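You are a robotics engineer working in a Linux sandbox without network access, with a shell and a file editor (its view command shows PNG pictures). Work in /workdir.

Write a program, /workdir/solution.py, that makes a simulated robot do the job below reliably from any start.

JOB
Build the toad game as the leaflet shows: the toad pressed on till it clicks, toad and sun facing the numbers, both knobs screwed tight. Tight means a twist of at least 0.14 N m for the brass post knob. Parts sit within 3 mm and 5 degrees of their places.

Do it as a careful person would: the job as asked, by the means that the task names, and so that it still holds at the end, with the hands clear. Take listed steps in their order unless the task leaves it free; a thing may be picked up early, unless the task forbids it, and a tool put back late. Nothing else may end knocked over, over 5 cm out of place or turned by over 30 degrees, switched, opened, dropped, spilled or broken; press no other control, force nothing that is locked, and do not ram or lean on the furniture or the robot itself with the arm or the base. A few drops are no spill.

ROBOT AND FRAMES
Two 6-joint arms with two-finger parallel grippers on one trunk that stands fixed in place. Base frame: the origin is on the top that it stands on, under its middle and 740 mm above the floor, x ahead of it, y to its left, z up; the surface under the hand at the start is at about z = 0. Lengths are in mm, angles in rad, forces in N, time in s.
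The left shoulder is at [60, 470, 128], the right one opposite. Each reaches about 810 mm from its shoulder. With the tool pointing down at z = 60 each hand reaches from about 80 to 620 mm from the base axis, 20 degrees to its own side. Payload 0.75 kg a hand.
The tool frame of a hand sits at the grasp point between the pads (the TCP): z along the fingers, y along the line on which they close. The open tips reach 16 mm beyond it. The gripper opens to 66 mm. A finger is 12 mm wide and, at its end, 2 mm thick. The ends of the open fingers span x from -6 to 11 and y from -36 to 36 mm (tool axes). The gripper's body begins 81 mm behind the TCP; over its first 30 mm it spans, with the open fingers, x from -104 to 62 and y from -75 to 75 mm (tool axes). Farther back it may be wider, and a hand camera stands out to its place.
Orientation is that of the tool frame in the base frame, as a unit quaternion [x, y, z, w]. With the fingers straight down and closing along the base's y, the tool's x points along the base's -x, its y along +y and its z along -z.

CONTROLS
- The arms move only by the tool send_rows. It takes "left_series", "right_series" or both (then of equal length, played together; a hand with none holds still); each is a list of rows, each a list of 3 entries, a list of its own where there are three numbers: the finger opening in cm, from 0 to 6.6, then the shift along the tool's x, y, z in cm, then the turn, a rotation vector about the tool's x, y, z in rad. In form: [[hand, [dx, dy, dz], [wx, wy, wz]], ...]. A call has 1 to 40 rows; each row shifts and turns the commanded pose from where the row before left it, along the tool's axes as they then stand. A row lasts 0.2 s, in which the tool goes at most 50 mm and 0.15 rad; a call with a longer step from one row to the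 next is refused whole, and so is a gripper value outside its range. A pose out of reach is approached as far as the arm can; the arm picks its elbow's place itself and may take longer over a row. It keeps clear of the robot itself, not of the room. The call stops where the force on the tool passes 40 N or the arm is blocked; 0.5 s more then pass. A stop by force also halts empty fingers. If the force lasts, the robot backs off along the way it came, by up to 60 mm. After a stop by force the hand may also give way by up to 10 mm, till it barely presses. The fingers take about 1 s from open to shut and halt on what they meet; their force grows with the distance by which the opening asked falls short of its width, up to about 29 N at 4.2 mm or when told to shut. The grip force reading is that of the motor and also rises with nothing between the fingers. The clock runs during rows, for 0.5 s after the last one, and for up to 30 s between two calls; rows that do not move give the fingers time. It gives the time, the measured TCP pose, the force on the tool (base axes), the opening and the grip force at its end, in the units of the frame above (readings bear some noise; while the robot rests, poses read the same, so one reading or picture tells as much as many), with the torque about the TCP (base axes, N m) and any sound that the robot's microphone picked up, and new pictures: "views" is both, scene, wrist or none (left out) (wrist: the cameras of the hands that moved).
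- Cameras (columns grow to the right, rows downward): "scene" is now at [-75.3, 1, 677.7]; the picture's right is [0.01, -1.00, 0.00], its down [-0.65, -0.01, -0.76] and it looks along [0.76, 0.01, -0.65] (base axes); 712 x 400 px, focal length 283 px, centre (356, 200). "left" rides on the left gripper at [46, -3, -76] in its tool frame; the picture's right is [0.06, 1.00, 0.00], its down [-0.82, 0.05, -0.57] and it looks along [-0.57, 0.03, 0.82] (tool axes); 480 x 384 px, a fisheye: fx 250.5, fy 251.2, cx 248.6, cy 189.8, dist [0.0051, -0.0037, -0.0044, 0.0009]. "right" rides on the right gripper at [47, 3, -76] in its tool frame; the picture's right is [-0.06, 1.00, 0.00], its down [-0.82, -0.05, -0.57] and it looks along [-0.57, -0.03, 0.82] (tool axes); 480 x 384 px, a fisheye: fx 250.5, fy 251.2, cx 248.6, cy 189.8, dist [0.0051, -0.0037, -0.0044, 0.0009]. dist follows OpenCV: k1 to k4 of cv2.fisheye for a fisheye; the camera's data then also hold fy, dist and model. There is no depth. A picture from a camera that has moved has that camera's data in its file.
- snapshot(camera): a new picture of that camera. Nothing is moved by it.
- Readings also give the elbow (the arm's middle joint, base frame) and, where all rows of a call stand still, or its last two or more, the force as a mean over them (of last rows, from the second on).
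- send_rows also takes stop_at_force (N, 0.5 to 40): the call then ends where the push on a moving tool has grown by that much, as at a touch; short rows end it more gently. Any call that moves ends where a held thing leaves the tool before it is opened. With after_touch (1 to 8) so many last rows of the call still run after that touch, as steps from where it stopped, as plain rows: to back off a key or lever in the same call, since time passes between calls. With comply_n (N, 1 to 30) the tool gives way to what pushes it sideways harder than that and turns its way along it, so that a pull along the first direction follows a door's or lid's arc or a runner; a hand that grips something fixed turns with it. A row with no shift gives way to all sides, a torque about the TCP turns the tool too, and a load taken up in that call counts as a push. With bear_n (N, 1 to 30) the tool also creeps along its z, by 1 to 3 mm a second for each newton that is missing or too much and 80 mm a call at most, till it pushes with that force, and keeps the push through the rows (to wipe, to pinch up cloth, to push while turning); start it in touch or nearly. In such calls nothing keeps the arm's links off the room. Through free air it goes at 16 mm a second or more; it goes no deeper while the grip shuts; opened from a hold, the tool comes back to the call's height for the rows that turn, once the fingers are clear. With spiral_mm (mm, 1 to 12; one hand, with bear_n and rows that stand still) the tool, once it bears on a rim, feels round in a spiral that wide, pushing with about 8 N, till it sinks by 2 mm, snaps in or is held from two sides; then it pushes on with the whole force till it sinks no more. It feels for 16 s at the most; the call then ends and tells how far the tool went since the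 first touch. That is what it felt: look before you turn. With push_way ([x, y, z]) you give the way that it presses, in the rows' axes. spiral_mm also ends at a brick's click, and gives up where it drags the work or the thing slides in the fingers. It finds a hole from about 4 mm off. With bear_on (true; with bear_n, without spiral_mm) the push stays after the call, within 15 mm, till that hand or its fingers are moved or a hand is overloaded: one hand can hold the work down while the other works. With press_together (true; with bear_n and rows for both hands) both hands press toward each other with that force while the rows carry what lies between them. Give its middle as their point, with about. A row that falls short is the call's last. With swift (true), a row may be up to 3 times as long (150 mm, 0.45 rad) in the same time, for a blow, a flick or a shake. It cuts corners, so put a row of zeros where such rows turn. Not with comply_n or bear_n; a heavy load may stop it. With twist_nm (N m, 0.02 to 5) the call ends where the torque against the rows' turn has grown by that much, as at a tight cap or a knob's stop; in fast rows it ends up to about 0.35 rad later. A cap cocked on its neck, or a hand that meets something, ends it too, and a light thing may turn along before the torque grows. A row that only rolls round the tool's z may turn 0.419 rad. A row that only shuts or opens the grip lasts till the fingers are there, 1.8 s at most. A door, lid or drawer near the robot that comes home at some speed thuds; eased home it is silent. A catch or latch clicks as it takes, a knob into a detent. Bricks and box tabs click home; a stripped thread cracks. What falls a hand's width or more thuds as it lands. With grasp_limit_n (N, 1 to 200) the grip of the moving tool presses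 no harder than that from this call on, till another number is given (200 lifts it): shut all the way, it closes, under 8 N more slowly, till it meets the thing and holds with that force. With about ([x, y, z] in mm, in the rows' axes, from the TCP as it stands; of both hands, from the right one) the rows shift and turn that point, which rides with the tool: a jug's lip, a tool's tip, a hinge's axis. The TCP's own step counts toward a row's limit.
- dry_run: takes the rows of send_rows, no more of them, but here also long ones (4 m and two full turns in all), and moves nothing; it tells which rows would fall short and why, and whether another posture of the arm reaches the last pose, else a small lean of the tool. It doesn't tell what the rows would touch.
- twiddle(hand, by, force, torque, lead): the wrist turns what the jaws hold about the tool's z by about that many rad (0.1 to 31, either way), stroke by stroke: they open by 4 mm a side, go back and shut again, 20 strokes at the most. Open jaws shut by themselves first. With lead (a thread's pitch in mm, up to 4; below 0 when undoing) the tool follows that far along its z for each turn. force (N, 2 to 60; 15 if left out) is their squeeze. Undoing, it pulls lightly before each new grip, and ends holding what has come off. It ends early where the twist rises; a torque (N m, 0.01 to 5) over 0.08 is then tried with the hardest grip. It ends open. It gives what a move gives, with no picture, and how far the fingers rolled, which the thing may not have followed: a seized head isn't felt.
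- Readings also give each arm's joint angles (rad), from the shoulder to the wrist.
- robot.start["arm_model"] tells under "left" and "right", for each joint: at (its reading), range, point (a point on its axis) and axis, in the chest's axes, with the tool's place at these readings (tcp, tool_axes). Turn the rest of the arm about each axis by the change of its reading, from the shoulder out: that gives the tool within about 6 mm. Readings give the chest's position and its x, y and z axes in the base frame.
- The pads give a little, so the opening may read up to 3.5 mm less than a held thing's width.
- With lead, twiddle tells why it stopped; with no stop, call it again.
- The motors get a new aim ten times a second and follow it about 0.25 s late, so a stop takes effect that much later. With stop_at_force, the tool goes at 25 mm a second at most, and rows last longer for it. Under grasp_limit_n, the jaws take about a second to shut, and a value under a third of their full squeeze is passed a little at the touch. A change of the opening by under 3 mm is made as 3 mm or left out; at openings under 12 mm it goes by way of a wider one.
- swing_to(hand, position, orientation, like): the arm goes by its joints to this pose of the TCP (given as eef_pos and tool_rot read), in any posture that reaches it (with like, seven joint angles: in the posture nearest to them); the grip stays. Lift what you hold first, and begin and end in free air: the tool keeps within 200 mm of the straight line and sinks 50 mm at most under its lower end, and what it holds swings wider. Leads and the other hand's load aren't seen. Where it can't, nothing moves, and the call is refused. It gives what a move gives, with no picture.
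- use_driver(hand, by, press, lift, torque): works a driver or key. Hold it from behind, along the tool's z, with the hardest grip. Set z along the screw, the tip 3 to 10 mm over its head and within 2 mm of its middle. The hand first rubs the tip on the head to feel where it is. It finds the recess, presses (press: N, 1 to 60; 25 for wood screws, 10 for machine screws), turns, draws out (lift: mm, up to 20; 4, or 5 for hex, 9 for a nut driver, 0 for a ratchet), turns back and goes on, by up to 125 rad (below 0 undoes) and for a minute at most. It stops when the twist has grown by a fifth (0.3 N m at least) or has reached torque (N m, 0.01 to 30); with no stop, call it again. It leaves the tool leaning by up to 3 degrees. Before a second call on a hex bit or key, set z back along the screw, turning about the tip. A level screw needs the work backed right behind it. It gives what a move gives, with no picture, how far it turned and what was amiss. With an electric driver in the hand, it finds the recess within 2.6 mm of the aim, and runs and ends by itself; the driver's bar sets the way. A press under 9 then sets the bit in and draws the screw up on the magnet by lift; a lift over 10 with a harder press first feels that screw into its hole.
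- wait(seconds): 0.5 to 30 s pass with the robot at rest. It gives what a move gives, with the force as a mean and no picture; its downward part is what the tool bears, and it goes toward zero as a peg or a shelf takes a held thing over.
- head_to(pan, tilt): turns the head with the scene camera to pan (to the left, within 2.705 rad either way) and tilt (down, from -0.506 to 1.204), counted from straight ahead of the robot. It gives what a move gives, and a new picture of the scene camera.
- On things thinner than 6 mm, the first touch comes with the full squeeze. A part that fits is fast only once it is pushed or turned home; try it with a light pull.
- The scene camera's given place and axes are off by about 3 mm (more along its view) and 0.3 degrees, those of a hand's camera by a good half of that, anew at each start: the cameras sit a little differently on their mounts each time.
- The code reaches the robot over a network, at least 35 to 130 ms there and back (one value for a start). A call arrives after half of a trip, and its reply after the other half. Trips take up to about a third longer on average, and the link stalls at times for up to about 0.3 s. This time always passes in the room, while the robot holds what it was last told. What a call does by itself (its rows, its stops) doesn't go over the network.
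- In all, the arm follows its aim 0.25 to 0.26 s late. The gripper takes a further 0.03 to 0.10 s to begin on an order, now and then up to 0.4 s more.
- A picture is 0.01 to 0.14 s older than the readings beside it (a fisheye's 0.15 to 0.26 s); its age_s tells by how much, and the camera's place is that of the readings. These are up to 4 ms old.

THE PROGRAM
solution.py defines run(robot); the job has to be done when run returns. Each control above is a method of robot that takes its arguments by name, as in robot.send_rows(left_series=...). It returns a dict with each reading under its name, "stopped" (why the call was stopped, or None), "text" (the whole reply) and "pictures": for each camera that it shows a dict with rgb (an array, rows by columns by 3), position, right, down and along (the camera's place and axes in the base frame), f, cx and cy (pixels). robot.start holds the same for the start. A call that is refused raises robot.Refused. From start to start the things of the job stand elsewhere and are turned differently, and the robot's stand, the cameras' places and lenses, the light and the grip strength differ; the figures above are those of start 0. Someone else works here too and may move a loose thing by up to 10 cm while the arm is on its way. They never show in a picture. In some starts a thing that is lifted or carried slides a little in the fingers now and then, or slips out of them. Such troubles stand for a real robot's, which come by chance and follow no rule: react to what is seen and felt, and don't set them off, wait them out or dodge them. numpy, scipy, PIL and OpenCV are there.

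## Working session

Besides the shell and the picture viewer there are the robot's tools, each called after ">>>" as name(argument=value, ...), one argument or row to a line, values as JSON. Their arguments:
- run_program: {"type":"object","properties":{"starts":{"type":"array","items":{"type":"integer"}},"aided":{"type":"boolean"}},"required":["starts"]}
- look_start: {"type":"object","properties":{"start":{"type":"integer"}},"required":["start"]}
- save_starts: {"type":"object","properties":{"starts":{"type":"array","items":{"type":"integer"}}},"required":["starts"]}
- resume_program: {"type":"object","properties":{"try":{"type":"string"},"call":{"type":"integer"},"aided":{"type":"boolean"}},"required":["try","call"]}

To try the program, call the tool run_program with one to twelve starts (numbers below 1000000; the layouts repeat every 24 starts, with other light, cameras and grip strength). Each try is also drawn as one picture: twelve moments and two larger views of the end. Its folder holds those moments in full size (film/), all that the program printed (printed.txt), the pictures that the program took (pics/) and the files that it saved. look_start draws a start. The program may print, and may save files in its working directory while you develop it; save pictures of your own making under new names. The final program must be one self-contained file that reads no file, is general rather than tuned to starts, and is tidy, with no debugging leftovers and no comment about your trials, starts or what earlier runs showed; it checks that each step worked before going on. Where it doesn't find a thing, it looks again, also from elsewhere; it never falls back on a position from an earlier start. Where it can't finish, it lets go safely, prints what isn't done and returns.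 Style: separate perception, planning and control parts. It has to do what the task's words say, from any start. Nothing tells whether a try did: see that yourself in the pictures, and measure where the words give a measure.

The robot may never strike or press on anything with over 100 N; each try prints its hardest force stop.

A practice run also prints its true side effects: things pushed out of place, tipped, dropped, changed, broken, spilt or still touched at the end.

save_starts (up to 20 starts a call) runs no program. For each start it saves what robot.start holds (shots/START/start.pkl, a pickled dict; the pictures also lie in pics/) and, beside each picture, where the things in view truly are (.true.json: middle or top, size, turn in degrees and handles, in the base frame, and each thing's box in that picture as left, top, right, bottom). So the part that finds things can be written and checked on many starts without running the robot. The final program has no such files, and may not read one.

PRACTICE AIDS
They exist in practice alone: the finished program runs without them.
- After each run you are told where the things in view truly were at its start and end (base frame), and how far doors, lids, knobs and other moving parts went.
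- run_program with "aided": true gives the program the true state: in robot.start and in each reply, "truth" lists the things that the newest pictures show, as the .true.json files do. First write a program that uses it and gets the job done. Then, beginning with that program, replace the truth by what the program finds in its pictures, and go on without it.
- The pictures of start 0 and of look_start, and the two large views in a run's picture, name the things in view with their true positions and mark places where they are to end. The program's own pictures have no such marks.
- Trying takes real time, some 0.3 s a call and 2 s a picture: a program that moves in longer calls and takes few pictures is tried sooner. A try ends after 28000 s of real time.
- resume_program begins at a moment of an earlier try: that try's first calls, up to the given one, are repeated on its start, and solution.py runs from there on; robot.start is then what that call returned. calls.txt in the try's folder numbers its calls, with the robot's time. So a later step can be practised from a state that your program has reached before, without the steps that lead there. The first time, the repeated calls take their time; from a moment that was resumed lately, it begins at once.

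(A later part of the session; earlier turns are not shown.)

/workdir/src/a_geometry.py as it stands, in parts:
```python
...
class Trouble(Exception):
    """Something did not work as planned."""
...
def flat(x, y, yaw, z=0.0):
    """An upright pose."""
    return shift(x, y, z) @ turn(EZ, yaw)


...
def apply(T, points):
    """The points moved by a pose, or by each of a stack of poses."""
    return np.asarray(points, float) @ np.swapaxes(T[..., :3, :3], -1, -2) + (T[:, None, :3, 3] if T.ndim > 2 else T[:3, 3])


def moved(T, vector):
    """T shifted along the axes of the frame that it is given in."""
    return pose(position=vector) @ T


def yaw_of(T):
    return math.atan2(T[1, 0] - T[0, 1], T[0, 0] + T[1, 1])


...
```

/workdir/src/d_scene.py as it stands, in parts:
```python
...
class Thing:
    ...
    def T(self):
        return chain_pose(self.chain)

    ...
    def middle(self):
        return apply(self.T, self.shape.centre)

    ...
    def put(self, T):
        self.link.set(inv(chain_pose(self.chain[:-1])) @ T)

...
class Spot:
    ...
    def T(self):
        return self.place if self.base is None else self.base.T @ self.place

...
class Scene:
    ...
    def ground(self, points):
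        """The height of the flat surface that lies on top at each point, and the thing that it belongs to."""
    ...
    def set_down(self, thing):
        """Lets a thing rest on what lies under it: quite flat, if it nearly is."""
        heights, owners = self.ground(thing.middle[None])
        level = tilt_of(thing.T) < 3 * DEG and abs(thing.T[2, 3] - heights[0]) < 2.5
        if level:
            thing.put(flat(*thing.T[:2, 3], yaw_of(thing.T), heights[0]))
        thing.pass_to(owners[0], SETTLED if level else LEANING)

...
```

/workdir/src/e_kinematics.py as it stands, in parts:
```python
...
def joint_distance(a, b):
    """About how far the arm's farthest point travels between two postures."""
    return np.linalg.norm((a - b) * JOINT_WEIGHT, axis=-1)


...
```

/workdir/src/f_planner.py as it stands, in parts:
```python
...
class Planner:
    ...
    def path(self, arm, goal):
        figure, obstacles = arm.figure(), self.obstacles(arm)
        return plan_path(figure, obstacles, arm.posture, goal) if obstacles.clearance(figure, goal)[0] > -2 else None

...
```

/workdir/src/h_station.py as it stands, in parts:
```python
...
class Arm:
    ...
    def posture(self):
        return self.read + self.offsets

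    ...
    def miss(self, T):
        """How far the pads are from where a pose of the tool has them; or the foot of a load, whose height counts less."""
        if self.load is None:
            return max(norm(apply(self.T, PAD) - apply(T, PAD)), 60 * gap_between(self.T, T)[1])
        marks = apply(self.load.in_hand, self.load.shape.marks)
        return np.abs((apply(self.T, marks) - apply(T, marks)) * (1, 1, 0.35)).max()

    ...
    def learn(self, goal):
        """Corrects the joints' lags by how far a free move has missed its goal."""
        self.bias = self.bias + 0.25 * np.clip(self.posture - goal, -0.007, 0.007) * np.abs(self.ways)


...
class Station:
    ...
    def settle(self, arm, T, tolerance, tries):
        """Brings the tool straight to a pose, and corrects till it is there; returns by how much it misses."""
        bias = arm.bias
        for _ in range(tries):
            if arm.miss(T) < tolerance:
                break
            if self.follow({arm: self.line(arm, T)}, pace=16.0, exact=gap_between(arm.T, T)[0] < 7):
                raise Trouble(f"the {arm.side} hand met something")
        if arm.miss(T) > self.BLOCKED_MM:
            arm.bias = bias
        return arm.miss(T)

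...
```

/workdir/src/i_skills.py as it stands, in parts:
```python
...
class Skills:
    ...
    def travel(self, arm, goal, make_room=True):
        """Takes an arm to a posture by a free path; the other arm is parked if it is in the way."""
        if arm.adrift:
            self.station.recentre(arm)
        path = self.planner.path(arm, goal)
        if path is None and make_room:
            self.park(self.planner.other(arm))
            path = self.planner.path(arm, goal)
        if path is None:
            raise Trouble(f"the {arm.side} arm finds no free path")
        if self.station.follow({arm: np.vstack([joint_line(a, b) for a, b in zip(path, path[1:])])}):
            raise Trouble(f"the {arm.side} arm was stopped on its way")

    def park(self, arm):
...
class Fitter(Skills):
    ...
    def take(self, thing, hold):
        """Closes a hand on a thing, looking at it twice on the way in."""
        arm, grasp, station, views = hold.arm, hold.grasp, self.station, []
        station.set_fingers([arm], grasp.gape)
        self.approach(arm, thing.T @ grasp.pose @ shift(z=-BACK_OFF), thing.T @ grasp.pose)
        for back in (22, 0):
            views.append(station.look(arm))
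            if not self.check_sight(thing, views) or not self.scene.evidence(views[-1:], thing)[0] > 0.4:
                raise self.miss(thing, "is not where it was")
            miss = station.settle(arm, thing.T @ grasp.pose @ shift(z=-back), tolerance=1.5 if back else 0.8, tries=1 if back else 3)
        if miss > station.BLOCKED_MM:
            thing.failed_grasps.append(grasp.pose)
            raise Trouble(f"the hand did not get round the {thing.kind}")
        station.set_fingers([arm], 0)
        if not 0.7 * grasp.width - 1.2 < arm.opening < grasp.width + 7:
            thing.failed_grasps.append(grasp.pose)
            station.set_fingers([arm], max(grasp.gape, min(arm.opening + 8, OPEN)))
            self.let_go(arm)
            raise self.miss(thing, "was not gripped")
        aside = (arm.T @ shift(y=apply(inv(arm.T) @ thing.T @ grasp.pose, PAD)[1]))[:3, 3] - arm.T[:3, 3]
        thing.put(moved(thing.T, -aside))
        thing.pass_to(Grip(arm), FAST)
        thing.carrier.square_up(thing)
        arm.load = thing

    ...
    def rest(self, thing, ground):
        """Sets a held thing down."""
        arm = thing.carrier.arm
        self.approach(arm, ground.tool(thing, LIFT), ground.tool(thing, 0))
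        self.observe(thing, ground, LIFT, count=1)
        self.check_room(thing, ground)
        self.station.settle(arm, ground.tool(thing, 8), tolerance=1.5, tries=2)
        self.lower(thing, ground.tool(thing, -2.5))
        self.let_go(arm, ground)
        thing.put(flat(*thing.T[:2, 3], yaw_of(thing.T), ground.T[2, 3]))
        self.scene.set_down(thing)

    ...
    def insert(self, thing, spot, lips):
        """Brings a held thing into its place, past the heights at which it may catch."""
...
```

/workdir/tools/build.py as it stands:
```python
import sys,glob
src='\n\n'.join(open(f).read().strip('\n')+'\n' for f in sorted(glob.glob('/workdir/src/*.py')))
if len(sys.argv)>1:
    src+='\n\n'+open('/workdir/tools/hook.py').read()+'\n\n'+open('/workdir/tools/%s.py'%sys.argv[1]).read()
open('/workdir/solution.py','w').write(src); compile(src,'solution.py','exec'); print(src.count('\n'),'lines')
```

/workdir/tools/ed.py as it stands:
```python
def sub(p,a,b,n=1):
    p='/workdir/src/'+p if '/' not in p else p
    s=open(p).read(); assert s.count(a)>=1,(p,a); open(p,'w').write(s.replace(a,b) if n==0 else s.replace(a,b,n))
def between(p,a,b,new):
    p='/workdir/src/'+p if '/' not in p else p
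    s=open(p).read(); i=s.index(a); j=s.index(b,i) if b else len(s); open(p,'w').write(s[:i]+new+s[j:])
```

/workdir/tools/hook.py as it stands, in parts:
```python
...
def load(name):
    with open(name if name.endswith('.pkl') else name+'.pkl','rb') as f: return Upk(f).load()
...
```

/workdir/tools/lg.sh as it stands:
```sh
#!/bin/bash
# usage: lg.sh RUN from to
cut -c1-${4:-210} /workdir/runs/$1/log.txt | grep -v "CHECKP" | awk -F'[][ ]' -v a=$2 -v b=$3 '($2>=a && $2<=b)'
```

```bash
cd /workdir; cat > /tmp/b.py <<'E'
exec(open('/workdir/tools/mv.py').read())
import re
for run in ('050_start153',):
    for f in sorted(glob.glob('/workdir/runs/%s/c*.pkl'%run),key=lambda f:int(re.findall(r'c(\d+)\.pkl',f)[0])):
        J=load(f); print(f.split('/')[-1],[np.round(a.bias*1e3).astype(int).tolist() for a in J.station.arms])
E
python3 /tmp/b.py; grep -h "settle miss" runs/050_start153/log.txt | cut -c1-220; tools/lg.sh 050_start153 655 730 200; ls runs
```

```text
c0.pkl [[0, 0, 0, 0, 0, 0], [0, 0, 0, 0, 0, 0]]
c45.pkl [[0, -3, 5, 2, -2, 1], [0, 3, -4, 1, 4, -3]]
c77.pkl [[6, -1, 3, -1, -2, 9], [1, 1, 0, -4, 0, 2]]
c176.pkl [[-1, -1, 5, 1, -2, -1], [2, 2, 1, -7, -2, 4]]
c280.pkl [[2, 5, -2, 0, 0, 2], [1, -1, 5, -3, -5, 0]]
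c352.pkl [[2, 3, -3, -3, 0, 5], [3, 3, 2, -4, -1, 3]]
c415.pkl [[1, 1, 4, 1, -4, 0], [1, 4, -4, -5, 4, 2]]
c514.pkl [[0, -1, 6, 1, -3, 3], [2, -1, 1, 0, 0, 0]]
c608.pkl [[0, 0, 4, 1, -3, 1], [0, 1, -2, -3, -1, 0]]
c660.pkl [[1, -2, 7, 1, -3, 0], [1, 0, -1, -2, -3, -2]]
c713.pkl [[2, -9, 20, -1, -11, 2], [0, 0, 1, 0, -3, -3]]
c791.pkl [[3, -4, 9, 0, -8, 4], [0, 0, 1, 2, -3, -6]]
c848.pkl [[2, 0, 3, -1, -3, 5], [-1, -1, 3, 3, -2, -7]]
c921.pkl [[1, 0, -2, -2, 2, 3], [0, 8, -8, -2, 5, -2]]
c1075.pkl [[1, -5, 6, 0, -6, 5], [-1, 6, -7, -3, 3, -2]]
c1231.pkl [[-1, -2, 2, 1, -1, 1], [1, 5, -4, -2, 2, -1]]
[84 261 297] settle miss left 2.3 [-1.9  0.3  1.1] [ 0.7 -0.4  1.9] q [0.18 0.53 1.34 0.01 1.27 1.67] dq [ -2.  -7.   9.   6.  -1. -11.] bias [ 4. -4.  6.  1. -2.  5.]
[89 266 302] settle miss left 1.9 [ 1.5  0.7 -1. ] [ 4.9 -1.2 -1.8] q [ 0.18  0.56  1.36 -0.    1.21  1.68] dq [-1.  4. -3. -1. -4. -2.] bias [ 1. -4.  8.  1. -5.  1.]
[109 293 343] settle miss left 1.1 [0.4 0.8 0.2] [ 5.7 -3.7 -2.5] q [ 0.77  0.58  1.14 -0.    1.42  0.82] dq [-1. -0. -1. -1.  2.  1.] bias [-1.  2.  3.  1.  2. -0.]
[146 325 385] settle miss left 1.3 [ 0.9 -0.6  2. ] [-3.2  2.3 -0.1] q [ 0.77  0.6   1.19 -0.    1.34  0.82] dq [ 2. -2. -4. -5.  0. -3.] bias [-1. -1.  5. -0. -1.  0.]
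[182 361 431] settle miss left 2.9 [-1.3 -1.6  2. ] [1.  0.9 1.8] q [0.07 0.69 1.08 0.27 1.38 1.52] dq [  3. -10.  12.   2.  -6.   2.] bias [-1. -4.  8.  0. -4.  1.]
[208 406 494] settle miss left 1.5 [-0.1 -1.3  0. ] [ 6.5 -9.5 -0.3] q [ 0.94  0.68  0.99 -0.22  1.34 -2.1 ] dq [ 1.  5. -9.  1.  5.  3.] bias [ 2.  6. -2.  1.  2.  2.]
[314 528 657] settle miss right 2.2 [0.3 0.  5.4] [-1.7 -2.3 -4.6] q [0.91 0.79 0.72 0.36 1.23 2.37] dq [ -1.  -2. -14.  -1.  11.  -0.] bias [ 2.  4.  2. -4. -0.  2.]
[422 696 857] settle miss right 2.3 [ 0.5  2.2 -0.3] [-6.7 -4.7  1.7] q [ 0.64  0.8   1.13 -0.63  0.73 -2.11] dq [  2.   6. -10.   3.   2.  -3.] bias [ 1.  5. -7. -3.  5. -0.]
[521 878 1145] settle miss right 2.7 [ 1.6 -1.3  1.8] [-4.8 -2.6  2. ] q [ 0.59  0.68  1.38 -0.96  0.75 -0.23] dq [ -4.  -0.  -6.   7.   3. -14.] bias [-0. -0. -2.  3.  1. -3.]
[564 958 1242] settle miss left 2.4 [ 0.2 -1.1  2.1] [-4.2  6.2 -0.9] q [ 0.89  0.67  0.99 -0.03  1.13  0.1 ] dq [ -0.   3. -11.   4.   7.   0.] bias [ 0.  0.  3. -0.  0.  3.]
[666 1090 1416] settle miss left 3.0 [-1.8  1.5 -1.8] [-7.8  2.3 -0.1] q [0.18 0.71 1.09 0.26 1.09 1.55] dq [ -1.  -8.  21.  -0. -14.  -2.] bias [-0. -6. 10.  2. -6. -1.]
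[671 1094 1420] settle miss left 1.8 [-1.1 -0.6 -1.2] [-6.4  1.3  0.2] q [0.19 0.76 1.07 0.26 1.05 1.55] dq [ 2. -2.  8. -0. -5.  4.] bias [  1.  -9.  15.   2. -10.   1.]
[719 1164 1513] settle miss left 4.4 [3.4 0.2 2.8] [ 0.4 -0.5  2.9] q [ 0.08  0.03  1.88  0.28  1.23 -1.66] dq [ -3.   5. -16.   2.   7.  -2.] bias [ 3. -8. 18. -2. -9.  4.]
[724 1169 1517] settle miss left 4.5 [3.4 0.2 2.9] [3.1 0.9 0.1] q [ 0.09  0.06  1.93  0.28  1.16 -1.66] dq [ -2.   2. -13.   0.   3.   2.] bias [ 3. -8. 18. -2. -9.  4.]
[734 1186 1529] settle miss left 2.7 [1.9 0.9 1.6] [0.5 0.5 2.7] q [0.06 0.03 1.9  0.28 1.23 1.47] dq [-4.  2. -8.  3.  3.  1.] bias [ 3. -5. 13. -1. -7.  4.]
[759 1220 1566] settle miss left 1.1 [ 0.5 -0.3  0.9] [-3.   4.3 -1.9] q [0.91 0.24 1.33 0.16 1.35 2.52] dq [-0. -1. -1. -0. -2.  3.] bias [ 2. -3.  7. -1. -5.  5.]
[797 1259 1617] settle miss left 3.0 [0.1 0.9 2.9] [0.1 0.7 2.1] q [0.21 0.23 1.78 0.   1.14 1.71] dq [-2. -2. -7.  1. 13.  0.] bias [ 0. -5.  9.  0. -5.  3.]
[869 1359 1733] settle miss right 3.9 [-0.4  1.3  3.5] [-1.2 -1.3  0.6] q [0.96 0.18 1.5  0.02 0.72 2.16] dq [  5.  -3.  -3. -11.  -5.  18.] bias [ 1. -1.  2. -1. -3. -3.]
[1082 1681 2203] settle miss right 3.4 [-3.2  1.2  0.3] [0.3 0.4 1.7] q [0.17 0.32 1.79 0.01 1.03 0.95] dq [  2. -11.  17.   4. -10.   3.] bias [-0.  3. -3. -1. -0. -3.]
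[660 1080 1406] watch x -0.4..-0.3 y 0.2..0.3 z -0.1..0.1 | x 0.2..0.2 y 0.6..0.7 z -0.1..0.2 [0.88 0.69]
[660 1080 1407] sight bridge True [0.87 0.69] (468.0 150.1 66.3 | 0.4 -0.5 92.9) x 0.3..0.3 y 0.6..0.7 z -0.3..0.3
[660 1080 1407]   true cabinet [426.0, 76.0, 59.0] 93.0 0 [0.0, 117.0] believed (426.3 78.3 0.0 | -0.0 -0.0 92.8) [426.  78.  58.]
[660 1080 1407]   true bridge [637.0, 306.0, 23.0] 86.0 0 [5.0, 42.0] believed (639.2 309.6 5.0 | 0.0 0.0 -94.1) [639. 310.  23.]
[660 1080 1407]   true bridge [468.0, 148.0, 84.0] 93.0 0 [66.0, 103.0] believed (468.7 149.8 66.2 | -0.0 -0.0 92.8) [469. 150.  85.]
[660 1080 1407] ===== build_in bridge
[661 1080 1409] table [('cabinet', 0.94), ('deck tray', 0.92), ('leaflet', 0.75), ('board tray', 0.94)]
[661 1080 1409] ROUTE bridge left fit 3.9 pad[ 0  0 33] lean21 w12 (475.2 10.3 66.0 | 0.0 -0.0 92.9) None
[665 1088 1415] sight bridge True [0.75 0.97] (638.2 308.8 5.0 | -0.0 -0.0 -94.4) 
[666 1090 1416] settle miss left 3.0 [-1.8  1.5 -1.8] [-7.8  2.3 -0.1] q [0.18 0.71 1.09 0.26 1.09 1.55] dq [ -1.  -8.  21.  -0. -14.  -2.] bias [-0. -6. 10.  2. -6. -1.]
[668 1091 1418] sight bridge True [0.74 0.95] (637.1 308.1 5.0 | -0.0 -0.0 -95.1) 
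[671 1094 1420] settle miss left 1.8 [-1.1 -0.6 -1.2] [-6.4  1.3  0.2] q [0.19 0.76 1.07 0.26 1.05 1.55] dq [ 2. -2.  8. -0. -5.  4.] bias [  1.  -9.  15.   2. -10.   1.]
[672 1096 1422] fingers 0 [9.2]
[675 1098 1426] sight bridge True [0.8  0.81] (638.2 308.8 29.4 | 3.4 0.8 -95.0) 
[675 1098 1426] ROUTE bridge left fit 2.4 pad[ 0  1 31] lean20 w9 (474.8 10.4 66.0 | 0.0 0.0 -87.1) None
[680 1110 1441] sight bridge True [0.86 0.65] (474.7 10.2 87.9 | 2.2 0.2 -87.0) 
[686 1123 1461] sight bridge True [0.8  0.71] (476.4 11.0 85.0 | 2.9 -1.3 -87.2) 
[686 1123 1461] observed 3 x -0.8..-0.8 y 0.3..0.5 z 17.8..20.0 (0.51 0.15 -4.41 | 6.58 0.64 1.82) [0.93 0.96]
[695 1132 1474] watch x -0.4..-0.4 y -0.3..-0.2 z 11.1..11.2 | x -0.0..-0.0 y -0.0..0.0 z 10.7..10.9 [0.83 0.62]
[696 1132 1476] slow swing 2.3
[700 1138 1480] lowered (0.68 -0.72 -0.68 | 0.10 -0.11 -0.02) [ 9.4 -8.9  1.1]
[704 1140 1485] watch x 0.4..0.4 y 0.6..0.7 z 2.8..3.0 | x 0.6..0.6 y 0.6..0.6 z 2.7..3.8 [0.84 0.63]
[705 1140 1487] slow swing 1.8
[707 1144 1490] lowered (1.19 -1.19 -2.95 | 0.03 0.47 0.19) [ 1.  -0.6  4.9]
[707 1144 1490] INSERTED bridge x 0.7..0.8 y 0.6..0.9 z 0.5..1.1
[713 1149 1498] watch x 0.7..0.8 y 0.6..0.9 z 0.5..1.1 | x 0.6..0.7 y -0.1..0.3 z -0.0..0.9 [0.87 0.7 ]
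[713 1149 1499] sight bridge True [0.87 0.7 ] (475.9 9.4 66.5 | 1.1 -0.6 -87.4) x 0.6..0.7 y -0.1..0.3 z -0.1..0.9
[713 1149 1499]   true cabinet [426.0, 76.0, 59.0] 93.0 0 [0.0, 117.0] believed (426.3 78.5 -0.0 | 0.0 0.0 93.0) [426.  79.  58.]
[713 1149 1499]   true bridge [475.0, 8.0, 84.0] 93.0 0 [66.0, 103.0] believed (475.7 10.1 66.1 | 0.0 -0.0 -87.1) [476.  10.  84.]
[713 1149 1499]   true bridge [468.0, 148.0, 84.0] 93.0 0 [66.0, 103.0] believed (468.1 149.6 66.0 | -0.1 0.0 92.8) [468. 150.  84.]
[713 1149 1499] ===== build_in sun board
[714 1149 1502] table [('cabinet', 0.93), ('deck tray', 0.93), ('leaflet', 0.73), ('board tray', 0.94)]
[714 1149 1502] ROUTE sun board left fit 0.8 pad[ 0  0 94] lean15 w6 (327.2 73.1 66.0 | -0.0 0.0 93.0) None
[718 1162 1511] sight sun board True [0.92 0.85] (405.1 386.9 5.0 | 0.0 -0.0 85.9) 
[719 1164 1513] settle miss left 4.4 [3.4 0.2 2.8] [ 0.4 -0.5  2.9] q [ 0.08  0.03  1.88  0.28  1.23 -1.66] dq [ -3.   5. -16.   2.   7.  -2.] bias [ 3. -8. 18. -2. -9.  4.]
[721 1165 1515] sight sun board True [0.91 0.91] (404.6 386.3 5.0 | -0.0 -0.0 86.2) 
[724 1169 1517] settle miss left 4.5 [3.4 0.2 2.9] [3.1 0.9 0.1] q [ 0.09  0.06  1.93  0.28  1.16 -1.66] dq [ -2.   2. -13.   0.   3.   2.] bias [ 3. -8. 18. -2. -9.  4.]
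[724 1169 1517] PRINT Trouble: the hand did not get round the sun board.
[729 1174 1521] table [('cabinet', 0.94), ('deck tray', 0.93), ('leaflet', 0.75), ('board tray', 0.95)]
[729 1174 1521] ROUTE sun board left fit 0.8 pad[ 0  0 94] lean15 w6 (327.3 72.8 66.0 | -0.0 0.0 92.9) None
002_start1
004_start0
005_start22
006_start22
007_start22
008_start22
008_start46
008_start70
009_start22
009_start3
010_start0
010_start4
011_start11
011_start5
012_start11
012_start5
013_start0
013_start3
014_start0
015_start0
016_start0
017_start0
018_start0
019_start0
020_start0
021_start0
022_start0
023_start0
024_start0
025_start0
026_start0
027_start0
028_start0
029_start0
030_start0
031_start0
032_start0
033_start0
034_start0
035_start0
036_start0
037_start115
037_start97
038_start97
039_start100
039_start106
040_start100
041_start100
042_start130
043_start124
044_start122
044_start129
045_start122
046_start122
047_start122
048_start122
049_start122
049_start129
050_start153
```

```bash
cd /workdir; python3 - <<'E'
import sys; sys.path.insert(0,'/workdir/tools')
from ed import *
sub('i_skills.py','''        thing.put(flat(*thing.T[:2, 3], yaw_of(thing.T), ground.T[2, 3]))
''','''        thing.put(moved(ground.T, (thing.middle - apply(ground.T, thing.shape.centre)) * (1, 1, 0)))
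''')
sub('d_scene.py','''        heights, owners = self.ground(thing.middle[None])
        level =''','''        thing.put(min(thing.T @ thing.shape.symmetries, key=tilt_of))
        heights, owners = self.ground(thing.middle[None])
        level =''')
sub('h_station.py','''np.clip(self.posture - goal, -0.007, 0.007) * np.abs(self.ways)
''','''np.clip(self.posture - goal, -0.012, 0.012) * np.abs(self.ways)

    def unlearn(self):
        """Keeps only so much of that correction as holds in any posture."""
        self.bias = np.clip(self.bias, -0.006, 0.006)
''')
sub('h_station.py','''        bias = arm.bias
        for _ in range(tries):''','''        for _ in range(tries):''')
sub('h_station.py','''        if arm.miss(T) > self.BLOCKED_MM:
            arm.bias = bias
''','''        if arm.miss(T) > self.BLOCKED_MM:
            arm.unlearn()
''')
sub('i_skills.py','''            raise Trouble(f"the {arm.side} arm finds no free path")
''','''            raise Trouble(f"the {arm.side} arm finds no free path")
        if joint_distance(arm.posture, goal) > 150:
            arm.unlearn()
''')
sub('i_skills.py','tries=1 if back else 3)','tries=1 if back else 4)')
E
grep -h "PRINT" runs/0{37,38,39,40,41,42,43,44,45,46,47,48,49,50}*/log.txt | sed 's/^\[[^]]*\] //' | sort | uniq -c | sort -rn; grep -H "in hand" runs/0{37,38,39,40,41,42,43,44,49,50}*/log.txt | cut -c1-150
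```

```text
      5 PRINT Stopped there were too many troubles with one step
      4 PRINT Trouble: the side board does not go in.
      4 PRINT Trouble: the hand did not get round the toad.
      3 PRINT Trouble: the knob sits askew in the hand.
      2 PRINT Trouble: there is no way to slide the cabinet to its place.
      2 PRINT Trouble: there is no way to bring the knob to its place.
      2 PRINT Trouble: the knob is not on its stud.
      2 PRINT Trouble: the bridge is not where it was.
      1 PRINT open {} calls 1358 t 1984 real 2828
      1 PRINT open {} calls 1232 t 1893 real 2545
      1 PRINT open {} calls 1151 t 1677 real 2465
      1 PRINT open {} calls 1133 t 1598 real 2388
      1 PRINT open {} calls 1074 t 1681 real 2240
      1 PRINT open {'toad': 1, 'wheel': 1, 'bridge': 2, 'sun board': 1, 'side board': 2, 'knob': 2} calls 484 t 785 real 961
      1 PRINT open {'toad': 1, 'wheel': 1, 'bridge': 2, 'sun board': 1, 'side board': 2, 'knob': 2} calls 423 t 762 real 1003
      1 PRINT open {'side board': 2, 'knob': 2} calls 1211 t 1565 real 2626
      1 PRINT open {'knob': 2} calls 1009 t 1424 real 2177
      1 PRINT open {'bridge': 1, 'sun board': 1, 'side board': 2, 'knob': 2} calls 691 t 1026 real 1525
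      1 PRINT Trouble: there is no way to bring the bridge to its place.
      1 PRINT Trouble: the wheel is not where it was.
      1 PRINT Trouble: the toad is not where it was.
      1 PRINT Trouble: the right hand met something.
      1 PRINT Trouble: the left hand met something.
      1 PRINT Trouble: the left arm finds no free path.
      1 PRINT Trouble: the hand did not get round the wheel.
      1 PRINT Trouble: the hand did not get round the sun board.
      1 PRINT Trouble: the divider sits askew in the hand.
      1 PRINT Trouble: a hand met the cabinet.
runs/037_start115/log.txt:[105 285 325] in hand (-0.03 -1.75 -1.26 | -0.01 0.29 0.01)
runs/037_start115/log.txt:[121 301 352] in hand (-0.16 -2.72 -1.73 | -0.53 0.26 -0.04)
runs/037_start115/log.txt:[133 313 374] in hand (1.65 -1.90 -1.50 | -0.38 0.11 0.02)
runs/037_start115/log.txt:[365 618 815] in hand (-0.85 -0.03 -4.82 | -1.58 0.65 -0.05)
runs/037_start115/log.txt:[369 635 837] in hand (-0.89 -1.82 1.25 | -3.81 1.55 -1.73)
runs/037_start115/log.txt:[376 645 856] in hand (0.65 -0.42 0.45 | 0.19 -1.13 4.57)
runs/037_start115/log.txt:[521 819 1132] in hand (-0.65 2.98 5.02 | 2.24 0.93 -0.48)
runs/037_start115/log.txt:[624 965 1353] in hand (-0.70 -0.92 -0.77 | 0.07 0.09 0.08)
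runs/037_start115/log.txt:[761 1104 1595] in hand (0.85 -2.40 -1.11 | 0.29 -0.29 -0.04)
runs/037_start115/log.txt:[787 1131 1640] in hand (1.00 -1.99 -0.95 | -0.17 -0.19 0.08)
runs/037_start115/log.txt:[835 1215 1735] in hand (-0.40 -1.59 -1.04 | 0.54 -0.00 -0.04)
runs/037_start115/log.txt:[886 1306 1852] in hand (0.82 0.56 0.74 | -1.76 -0.03 0.32)
runs/037_start115/log.txt:[1029 1506 2167] in hand (0.10 0.27 1.65 | -0.70 0.73 0.05)
runs/037_start97/log.txt:[114 256 321] in hand (0.01 -0.87 -0.37 | -0.01 0.04 -0.04)
runs/037_start97/log.txt:[383 559 791] in hand (-0.03 0.05 -0.03 | -0.02 -0.04 -0.14)
runs/037_start97/log.txt:[429 620 868] in hand (0.16 0.60 0.34 | 2.58 -0.51 1.97)
runs/037_start97/log.txt:[432 626 878] in hand (-0.08 0.04 0.02 | 0.14 0.49 -1.95)
runs/037_start97/log.txt:[439 638 901] in hand (0.88 -0.31 -2.37 | -3.34 -0.74 4.02)
runs/037_start97/log.txt:[514 718 1025] in hand (-0.06 -0.06 -0.05 | -0.39 0.06 0.24)
runs/037_start97/log.txt:[517 724 1034] in hand (0.02 0.06 0.02 | 0.42 0.07 -0.31)
runs/037_start97/log.txt:[523 731 1048] in hand (1.44 -0.06 -0.59 | -0.03 -0.42 -0.54)
runs/037_start97/log.txt:[579 797 1158] in hand (-1.32 -0.03 -0.11 | -0.27 0.72 -0.02)
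runs/037_start97/log.txt:[646 904 1324] in hand (-0.42 0.20 -2.09 | -0.22 -1.67 0.78)
runs/037_start97/log.txt:[697 972 1426] in hand (-0.29 -0.43 0.01 | 0.21 0.03 -0.00)
runs/037_start97/log.txt:[741 1030 1523] in hand (0.20 -0.85 -0.86 | 1.09 -0.02 -0.08)
runs/037_start97/log.txt:[816 1140 1669] in hand (-0.41 -1.40 -0.77 | -0.01 -0.26 -0.02)
runs/037_start97/log.txt:[823 1148 1681] in hand (-0.29 0.04 -0.64 | 0.01 -0.09 -0.00)
runs/037_start97/log.txt:[890 1244 1819] in hand (-0.32 0.80 -0.22 | -1.43 -0.45 0.36)
runs/037_start97/log.txt:[942 1341 1987] in hand (0.47 -0.40 -2.79 | -0.95 -2.48 0.28)
runs/038_start97/log.txt:[817 1138 1435] in hand (-0.54 -0.95 -0.70 | 0.53 -0.05 0.02)
runs/038_start97/log.txt:[824 1146 1453] in hand (-0.26 0.01 -0.76 | -0.01 -0.05 -0.04)
runs/038_start97/log.txt:[860 1217 1583] in hand (-0.44 0.86 -0.53 | 0.38 1.20 -0.06)
runs/038_start97/log.txt:[1008 1422 2034] in hand (0.14 -0.25 1.53 | 1.03 0.56 -0.01)
runs/039_start100/log.txt:[334 571 789] in hand (0.12 0.10 0.02 | 0.25 -1.11 4.18)
runs/039_start100/log.txt:[344 591 829] in hand (0.61 -0.04 2.27 | 1.53 1.82 -5.86)
runs/039_start100/log.txt:[478 776 1121] in hand (1.09 -0.23 0.90 | -1.64 -4.04 0.73)
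runs/039_start100/log.txt:[487 788 1147] in hand (-0.11 0.06 -0.52 | 0.41 -0.16 0.26)
runs/039_start100/log.txt:[597 943 1401] in hand (0.04 -0.26 -0.00 | 0.18 -0.35 -0.04)
runs/039_start100/log.txt:[652 1012 1504] in hand (-0.08 -0.41 -0.23 | -1.20 0.15 -0.05)
runs/039_start100/log.txt:[935 1285 2055] in hand (-0.01 0.18 0.07 | -0.32 0.07 -0.13)
runs/039_start100/log.txt:[1067 1414 2322] in hand (0.03 0.25 0.41 | -0.16 -0.01 -0.04)
runs/039_start106/log.txt:[202 357 479] in hand (-1.66 -0.13 -0.21 | -0.78 3.07 0.01)
runs/039_start106/log.txt:[370 569 816] in hand (0.03 0.01 -0.01 | 0.08 -0.13 0.48)
runs/039_start106/log.txt:[373 576 829] in hand (0.11 -0.07 -0.02 | -0.25 -0.45 1.16)
runs/039_start106/log.txt:[380 589 857] in hand (-0.17 0.45 0.16 | 0.17 0.04 -0.32)
runs/039_start106/log.txt:[469 709 1025] in hand (0.12 -0.16 -1.45 | 0.38 -1.85 0.16)
runs/039_start106/log.txt:[517 760 1105] in hand (-0.26 -0.13 2.40 | 1.43 1.01 0.85)
runs/039_start106/log.txt:[587 845 1240] in hand (-0.76 0.03 3.98 | -0.54 12.89 -0.06)
runs/039_start106/log.txt:[593 854 1258] in hand (0.42 0.16 -0.46 | -0.33 -0.32 -0.49)
runs/039_start106/log.txt:[637 908 1379] in hand (-0.18 -0.16 -0.91 | -0.25 0.67 0.12)
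runs/039_start106/log.txt:[657 930 1410] in hand (1.18 0.98 4.38 | 0.98 -18.98 0.59)
runs/039_start106/log.txt:[661 943 1432] in hand (-12.18 -0.67 -27.56 | 2.11 14.66 -0.28)
runs/041_start100/log.txt:[646 1003 1246] in hand (28.67 1.15 -8.12 | -0.18 -24.37 0.37)
runs/041_start100/log.txt:[652 1011 1264] in hand (-21.69 1.00 17.55 | 0.05 24.57 0.59)
runs/041_start100/log.txt:[763 1129 1530] in hand (3.20 1.04 -3.83 | -0.01 -9.74 -0.52)
runs/041_start100/log.txt:[821 1199 1713] in hand (-1.62 0.52 -1.03 | -0.33 2.95 -0.41)
runs/042_start130/log.txt:[109 287 348] in hand (0.00 0.00 0.00 | 0.00 0.00 0.00)
runs/042_start130/log.txt:[364 645 840] in hand (0.58 0.87 4.92 | 22.30 -0.48 0.02)
runs/042_start130/log.txt:[372 675 894] in hand (0.52 -1.94 1.72 | -18.79 0.33 -0.05)
runs/042_start130/log.txt:[408 732 974] in hand (-0.93 0.35 0.62 | 0.42 -1.45 0.22)
runs/042_start130/log.txt:[415 745 989] in hand (0.52 1.08 -0.62 | 1.59 0.10 0.44)
runs/043_start124/log.txt:[181 362 391] in hand (-0.16 0.91 -0.10 | 0.04 -0.08 -0.13)
runs/043_start124/log.txt:[304 534 623] in hand (-0.20 -1.65 -0.04 | -4.32 2.04 -0.63)
runs/043_start124/log.txt:[332 584 682] in hand (1.27 1.23 -0.45 | 1.97 -0.08 0.19)
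runs/043_start124/log.txt:[353 612 712] in hand (0.00 0.00 0.00 | 0.00 0.00 0.00)
runs/043_start124/log.txt:[356 619 722] in hand (0.00 0.00 0.00 | 0.00 0.00 0.00)
runs/043_start124/log.txt:[363 630 742] in hand (0.00 0.00 0.00 | 0.00 0.00 0.00)
runs/043_start124/log.txt:[477 791 941] in hand (-0.37 -0.46 0.49 | 0.71 -0.33 0.15)
runs/043_start124/log.txt:[527 858 1028] in hand (0.16 0.20 -1.09 | -0.77 -1.21 0.58)
runs/043_start124/log.txt:[630 1011 1226] in hand (-0.37 -0.87 -0.64 | -0.07 -0.39 -0.01)
runs/043_start124/log.txt:[750 1186 1476] in hand (-0.18 -1.02 -0.19 | -0.36 -0.13 -0.39)
runs/043_start124/log.txt:[801 1272 1611] in hand (-0.05 -1.27 1.36 | -5.40 4.46 0.05)
runs/043_start124/log.txt:[813 1298 1657] in hand (0.19 0.16 -0.50 | -1.10 1.75 0.06)
runs/044_start122/log.txt:[148 311 393] in hand (2.00 -0.05 -0.53 | -0.02 0.21 0.79)
runs/044_start122/log.txt:[181 372 466] in hand (0.18 0.30 -1.02 | 0.15 -0.24 0.08)
runs/044_start122/log.txt:[449 747 952] in hand (-0.80 -0.34 -0.72 | 0.48 9.72 0.05)
runs/044_start122/log.txt:[482 806 1015] in hand (-0.00 -0.00 0.00 | 0.00 0.00 0.00)
runs/044_start122/log.txt:[486 813 1025] in hand (0.00 0.00 0.00 | 0.00 0.00 0.00)
runs/044_start122/log.txt:[493 834 1055] in hand (0.00 0.00 0.00 | 0.00 0.00 0.00)
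runs/044_start122/log.txt:[624 975 1265] in hand (0.56 0.35 -2.63 | 0.17 0.51 0.42)
runs/044_start122/log.txt:[767 1164 1517] in hand (0.32 1.33 0.15 | 2.76 -5.29 -0.18)
runs/044_start122/log.txt:[996 1503 2008] in hand (-1.02 -1.02 -3.32 | 0.22 -0.52 0.68)
runs/044_start129/log.txt:[185 374 477] in hand (-0.47 -0.04 -0.41 | -0.31 0.62 -0.02)
runs/044_start129/log.txt:[253 463 593] in hand (-0.45 0.38 -1.19 | 0.32 0.27 -0.22)
runs/044_start129/log.txt:[381 634 804] in hand (0.89 -0.59 0.89 | 0.13 -0.12 -0.14)
runs/044_start129/log.txt:[403 666 838] in hand (0.00 0.00 0.00 | 0.00 0.00 0.00)
runs/044_start129/log.txt:[407 683 860] in hand (0.00 0.00 0.00 | 0.00 0.00 0.00)
runs/044_start129/log.txt:[411 692 874] in hand (0.00 0.00 0.00 | 0.00 0.00 0.00)
runs/050_start153/log.txt:[406 669 829] in hand (0.71 1.17 -0.05 | 3.21 -0.66 -0.15)
runs/050_start153/log.txt:[431 705 869] in hand (-0.00 0.00 0.00 | 0.00 0.00 0.00)
runs/050_start153/log.txt:[435 722 895] in hand (0.00 0.00 0.00 | 0.00 0.00 0.00)
runs/050_start153/log.txt:[439 731 915] in hand (0.00 0.00 0.00 | 0.00 0.00 0.00)
runs/050_start153/log.txt:[464 767 968] in hand (0.00 0.00 0.00 | 0.00 0.00 0.00)
runs/050_start153/log.txt:[468 776 984] in hand (0.00 0.00 0.00 | 0.00 0.00 0.00)
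runs/050_start153/log.txt:[475 788 1039] in hand (0.96 0.49 -2.04 | 1.92 0.02 -2.04)
runs/050_start153/log.txt:[582 984 1276] in hand (0.81 0.03 -1.61 | 0.60 -1.01 -0.31)
runs/050_start153/log.txt:[945 1488 1912] in hand (-1.10 0.35 -0.86 | 0.71 0.59 -0.20)
runs/050_start153/log.txt:[1101 1707 2237] in hand (0.00 0.00 0.00 | 0.00 0.00 0.00)grep: runs/040*/log.txt: No such file or directory
grep: runs/047*/log.txt: No such file or directory
grep: runs/040*/log.txt: No such file or directory
```

```bash
cd /workdir; python3 tools/build.py x_full; python3 tools/sim.py 9 2>&1 | tail -3 | cut -c1-300
```

```text
2955 lines
9 [430.  69.] pull13/c0 pull17/c1 divi:L divi:L deck:R knob:R knob:L toad:R toad:L whee:R whee:L brid:L brid:L sun :L side:L side:L side:Rh knob:L room3.0 knob:R | calls 791 pics 221 t 1209 cpu 89 
```

>>> run_program(
  starts=[154,160],
  aided=true,
)

```text
start 154: the program ran to its end; ended at 1742 s after 1201 calls; force stops 0; side effects: none; picture: runs/051_start154/film.png
truly, at the start (base frame, mm): toad game cabinet middle [471.0, 37.0, 59.0], turned 177.0 degrees; cream sun board middle [412.0, 345.0, 58.0], turned 84.0 degrees; red side board middle [458.0, 340.0, 32.0], turned 84.0 degrees; red side board middle [504.0, 335.0, 32.0], turned 84.0 degrees; pale divider middle [550.0, 330.0, 28.0], turned 84.0 degrees; pale divider middle [595.0, 325.0, 28.0], turned 84.0 degrees; green deck middle [446.0, -231.0, 40.0], turned 88.0 degrees; yellow paddle wheel middle [594.0, -278.0, 16.0], turned -179.0 degrees; chrome bridge middle [641.0, 259.0, 23.0], turned 84.0 degrees; chrome bridge middle [678.0, 342.0, 22.0], turned -24.0 degrees; brass toad middle [598.0, -154.0, 34.0], turned 88.0 degrees; brass post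 knob middle [613.0, -404.0, 9.0], turned 81.0 degrees; brass post knob middle [560.0, -404.0, 9.0], turned 16.0 degrees
truly, at the end (base frame, mm): toad game cabinet middle [421.0, 50.0, 59.0], turned 93.0 degrees; cream sun board middle [323.0, 45.0, 119.0], turned 93.0 degrees; red side board middle [416.0, 172.0, 93.0], turned -177.0 degrees; red side board middle [426.0, -72.0, 93.0], turned 3.0 degrees; pale divider middle [419.0, 86.0, 33.0], turned 3.0 degrees; pale divider middle [423.0, 15.0, 33.0], turned -177.0 degrees; green deck middle [422.0, 51.0, 75.0], turned 93.0 degrees; yellow paddle wheel middle [467.0, 52.0, 84.0], turned -87.0 degrees; chrome bridge middle [470.0, -17.0, 84.0], turned 93.0 degrees; chrome bridge middle [464.0, 123.0, 84.0], turned -88.0 degrees; brass toad middle [396.0, 50.0, 95.0], turned 93.0 degrees; brass post knob middle [346.0, 198.0, 15.0], turned 144.0 degrees; brass post knob middle [326.0, -79.0, 115.0], turned -30.0 degrees; grey parts tray middle [544.0, 349.0, 10.0], turned 83.0 degrees; grey parts tray middle [488.0, -254.0, 12.0], turned 89.0 degrees; toad game leaflet middle [199.0, 81.0, 133.0], turned 94.0 degrees
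[580] Trouble: the bridge is not where it was.
[746] Trouble: the sun board is not where it was.
[769] Trouble: the sun board slipped out of the left hand.
[1039] Trouble: the knob is not on its stud.
[1197] Trouble: there is no way to bring the knob to its place.
[1198] Trouble: there is no way to bring the knob to its place.
[1199] Trouble: there is no way to bring the knob to its place.
[1200] Trouble: there is no way to bring the knob to its place.
[1200] Stopped there were too many troubles with one step
[1201] open {'knob': 1} calls 1201 t 1742 real 2534

start 160: the program ran to its end; ended at 2055 s after 1522 calls; force stops 0; side effects: none; picture: runs/051_start160/film.png
truly, at the start (base frame, mm): toad game cabinet middle [531.0, 70.0, 59.0], turned -1.0 degrees; cream sun board middle [405.0, 426.0, 58.0], turned 72.0 degrees; red side board middle [449.0, 412.0, 32.0], turned 72.0 degrees; red side board middle [493.0, 398.0, 32.0], turned 72.0 degrees; pale divider middle [537.0, 384.0, 28.0], turned 72.0 degrees; pale divider middle [580.0, 370.0, 28.0], turned 72.0 degrees; green deck middle [468.0, -233.0, 40.0], turned 87.0 degrees; yellow paddle wheel middle [600.0, -216.0, 16.0], turned -23.0 degrees; chrome bridge middle [613.0, 297.0, 23.0], turned 72.0 degrees; chrome bridge middle [634.0, 371.0, 23.0], turned 140.0 degrees; brass toad middle [621.0, -160.0, 34.0], turned 87.0 degrees; brass post knob middle [460.0, -401.0, 9.0], turned -141.0 degrees; brass post knob middle [591.0, -401.0, 9.0], turned -40.0 degrees; toad game leaflet middle [198.0, 65.0, 133.0], turned 89.0 degrees; grey parts tray middle [518.0, -236.0, 12.0], turned 87.0 degrees
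truly, at the end (base frame, mm): toad game cabinet middle [422.0, 79.0, 59.0], turned 91.0 degrees; cream sun board middle [323.0, 77.0, 119.0], turned 91.0 degrees; red side board middle [421.0, 201.0, 93.0], turned 1.0 degrees; red side board middle [424.0, -43.0, 93.0], turned -179.0 degrees; green deck middle [423.0, 79.0, 75.0], turned 91.0 degrees; yellow paddle wheel middle [468.0, 78.0, 84.0], turned 91.0 degrees; chrome bridge middle [468.0, 9.0, 84.0], turned 91.0 degrees; chrome bridge middle [467.0, 149.0, 84.0], turned 90.0 degrees; brass toad middle [396.0, 78.0, 95.0], turned 91.0 degrees; brass post knob middle [323.0, -47.0, 115.0], turned -56.0 degrees; brass post knob middle [320.0, 202.0, 115.0], turned 21.0 degrees; grey parts tray middle [519.0, 390.0, 10.0], turned 72.0 degrees; grey parts tray middle [518.0, -238.0, 12.0], turned 87.0 degrees; toad game leaflet middle [196.0, 70.0, 133.0], turned 88.0 degrees
[525] Trouble: the toad is not where it was.
[668] Trouble: the toad sits askew in the hand.
[738] Trouble: the toad does not sit in its place.
[1522] open {} calls 1522 t 2055 real 3093
```

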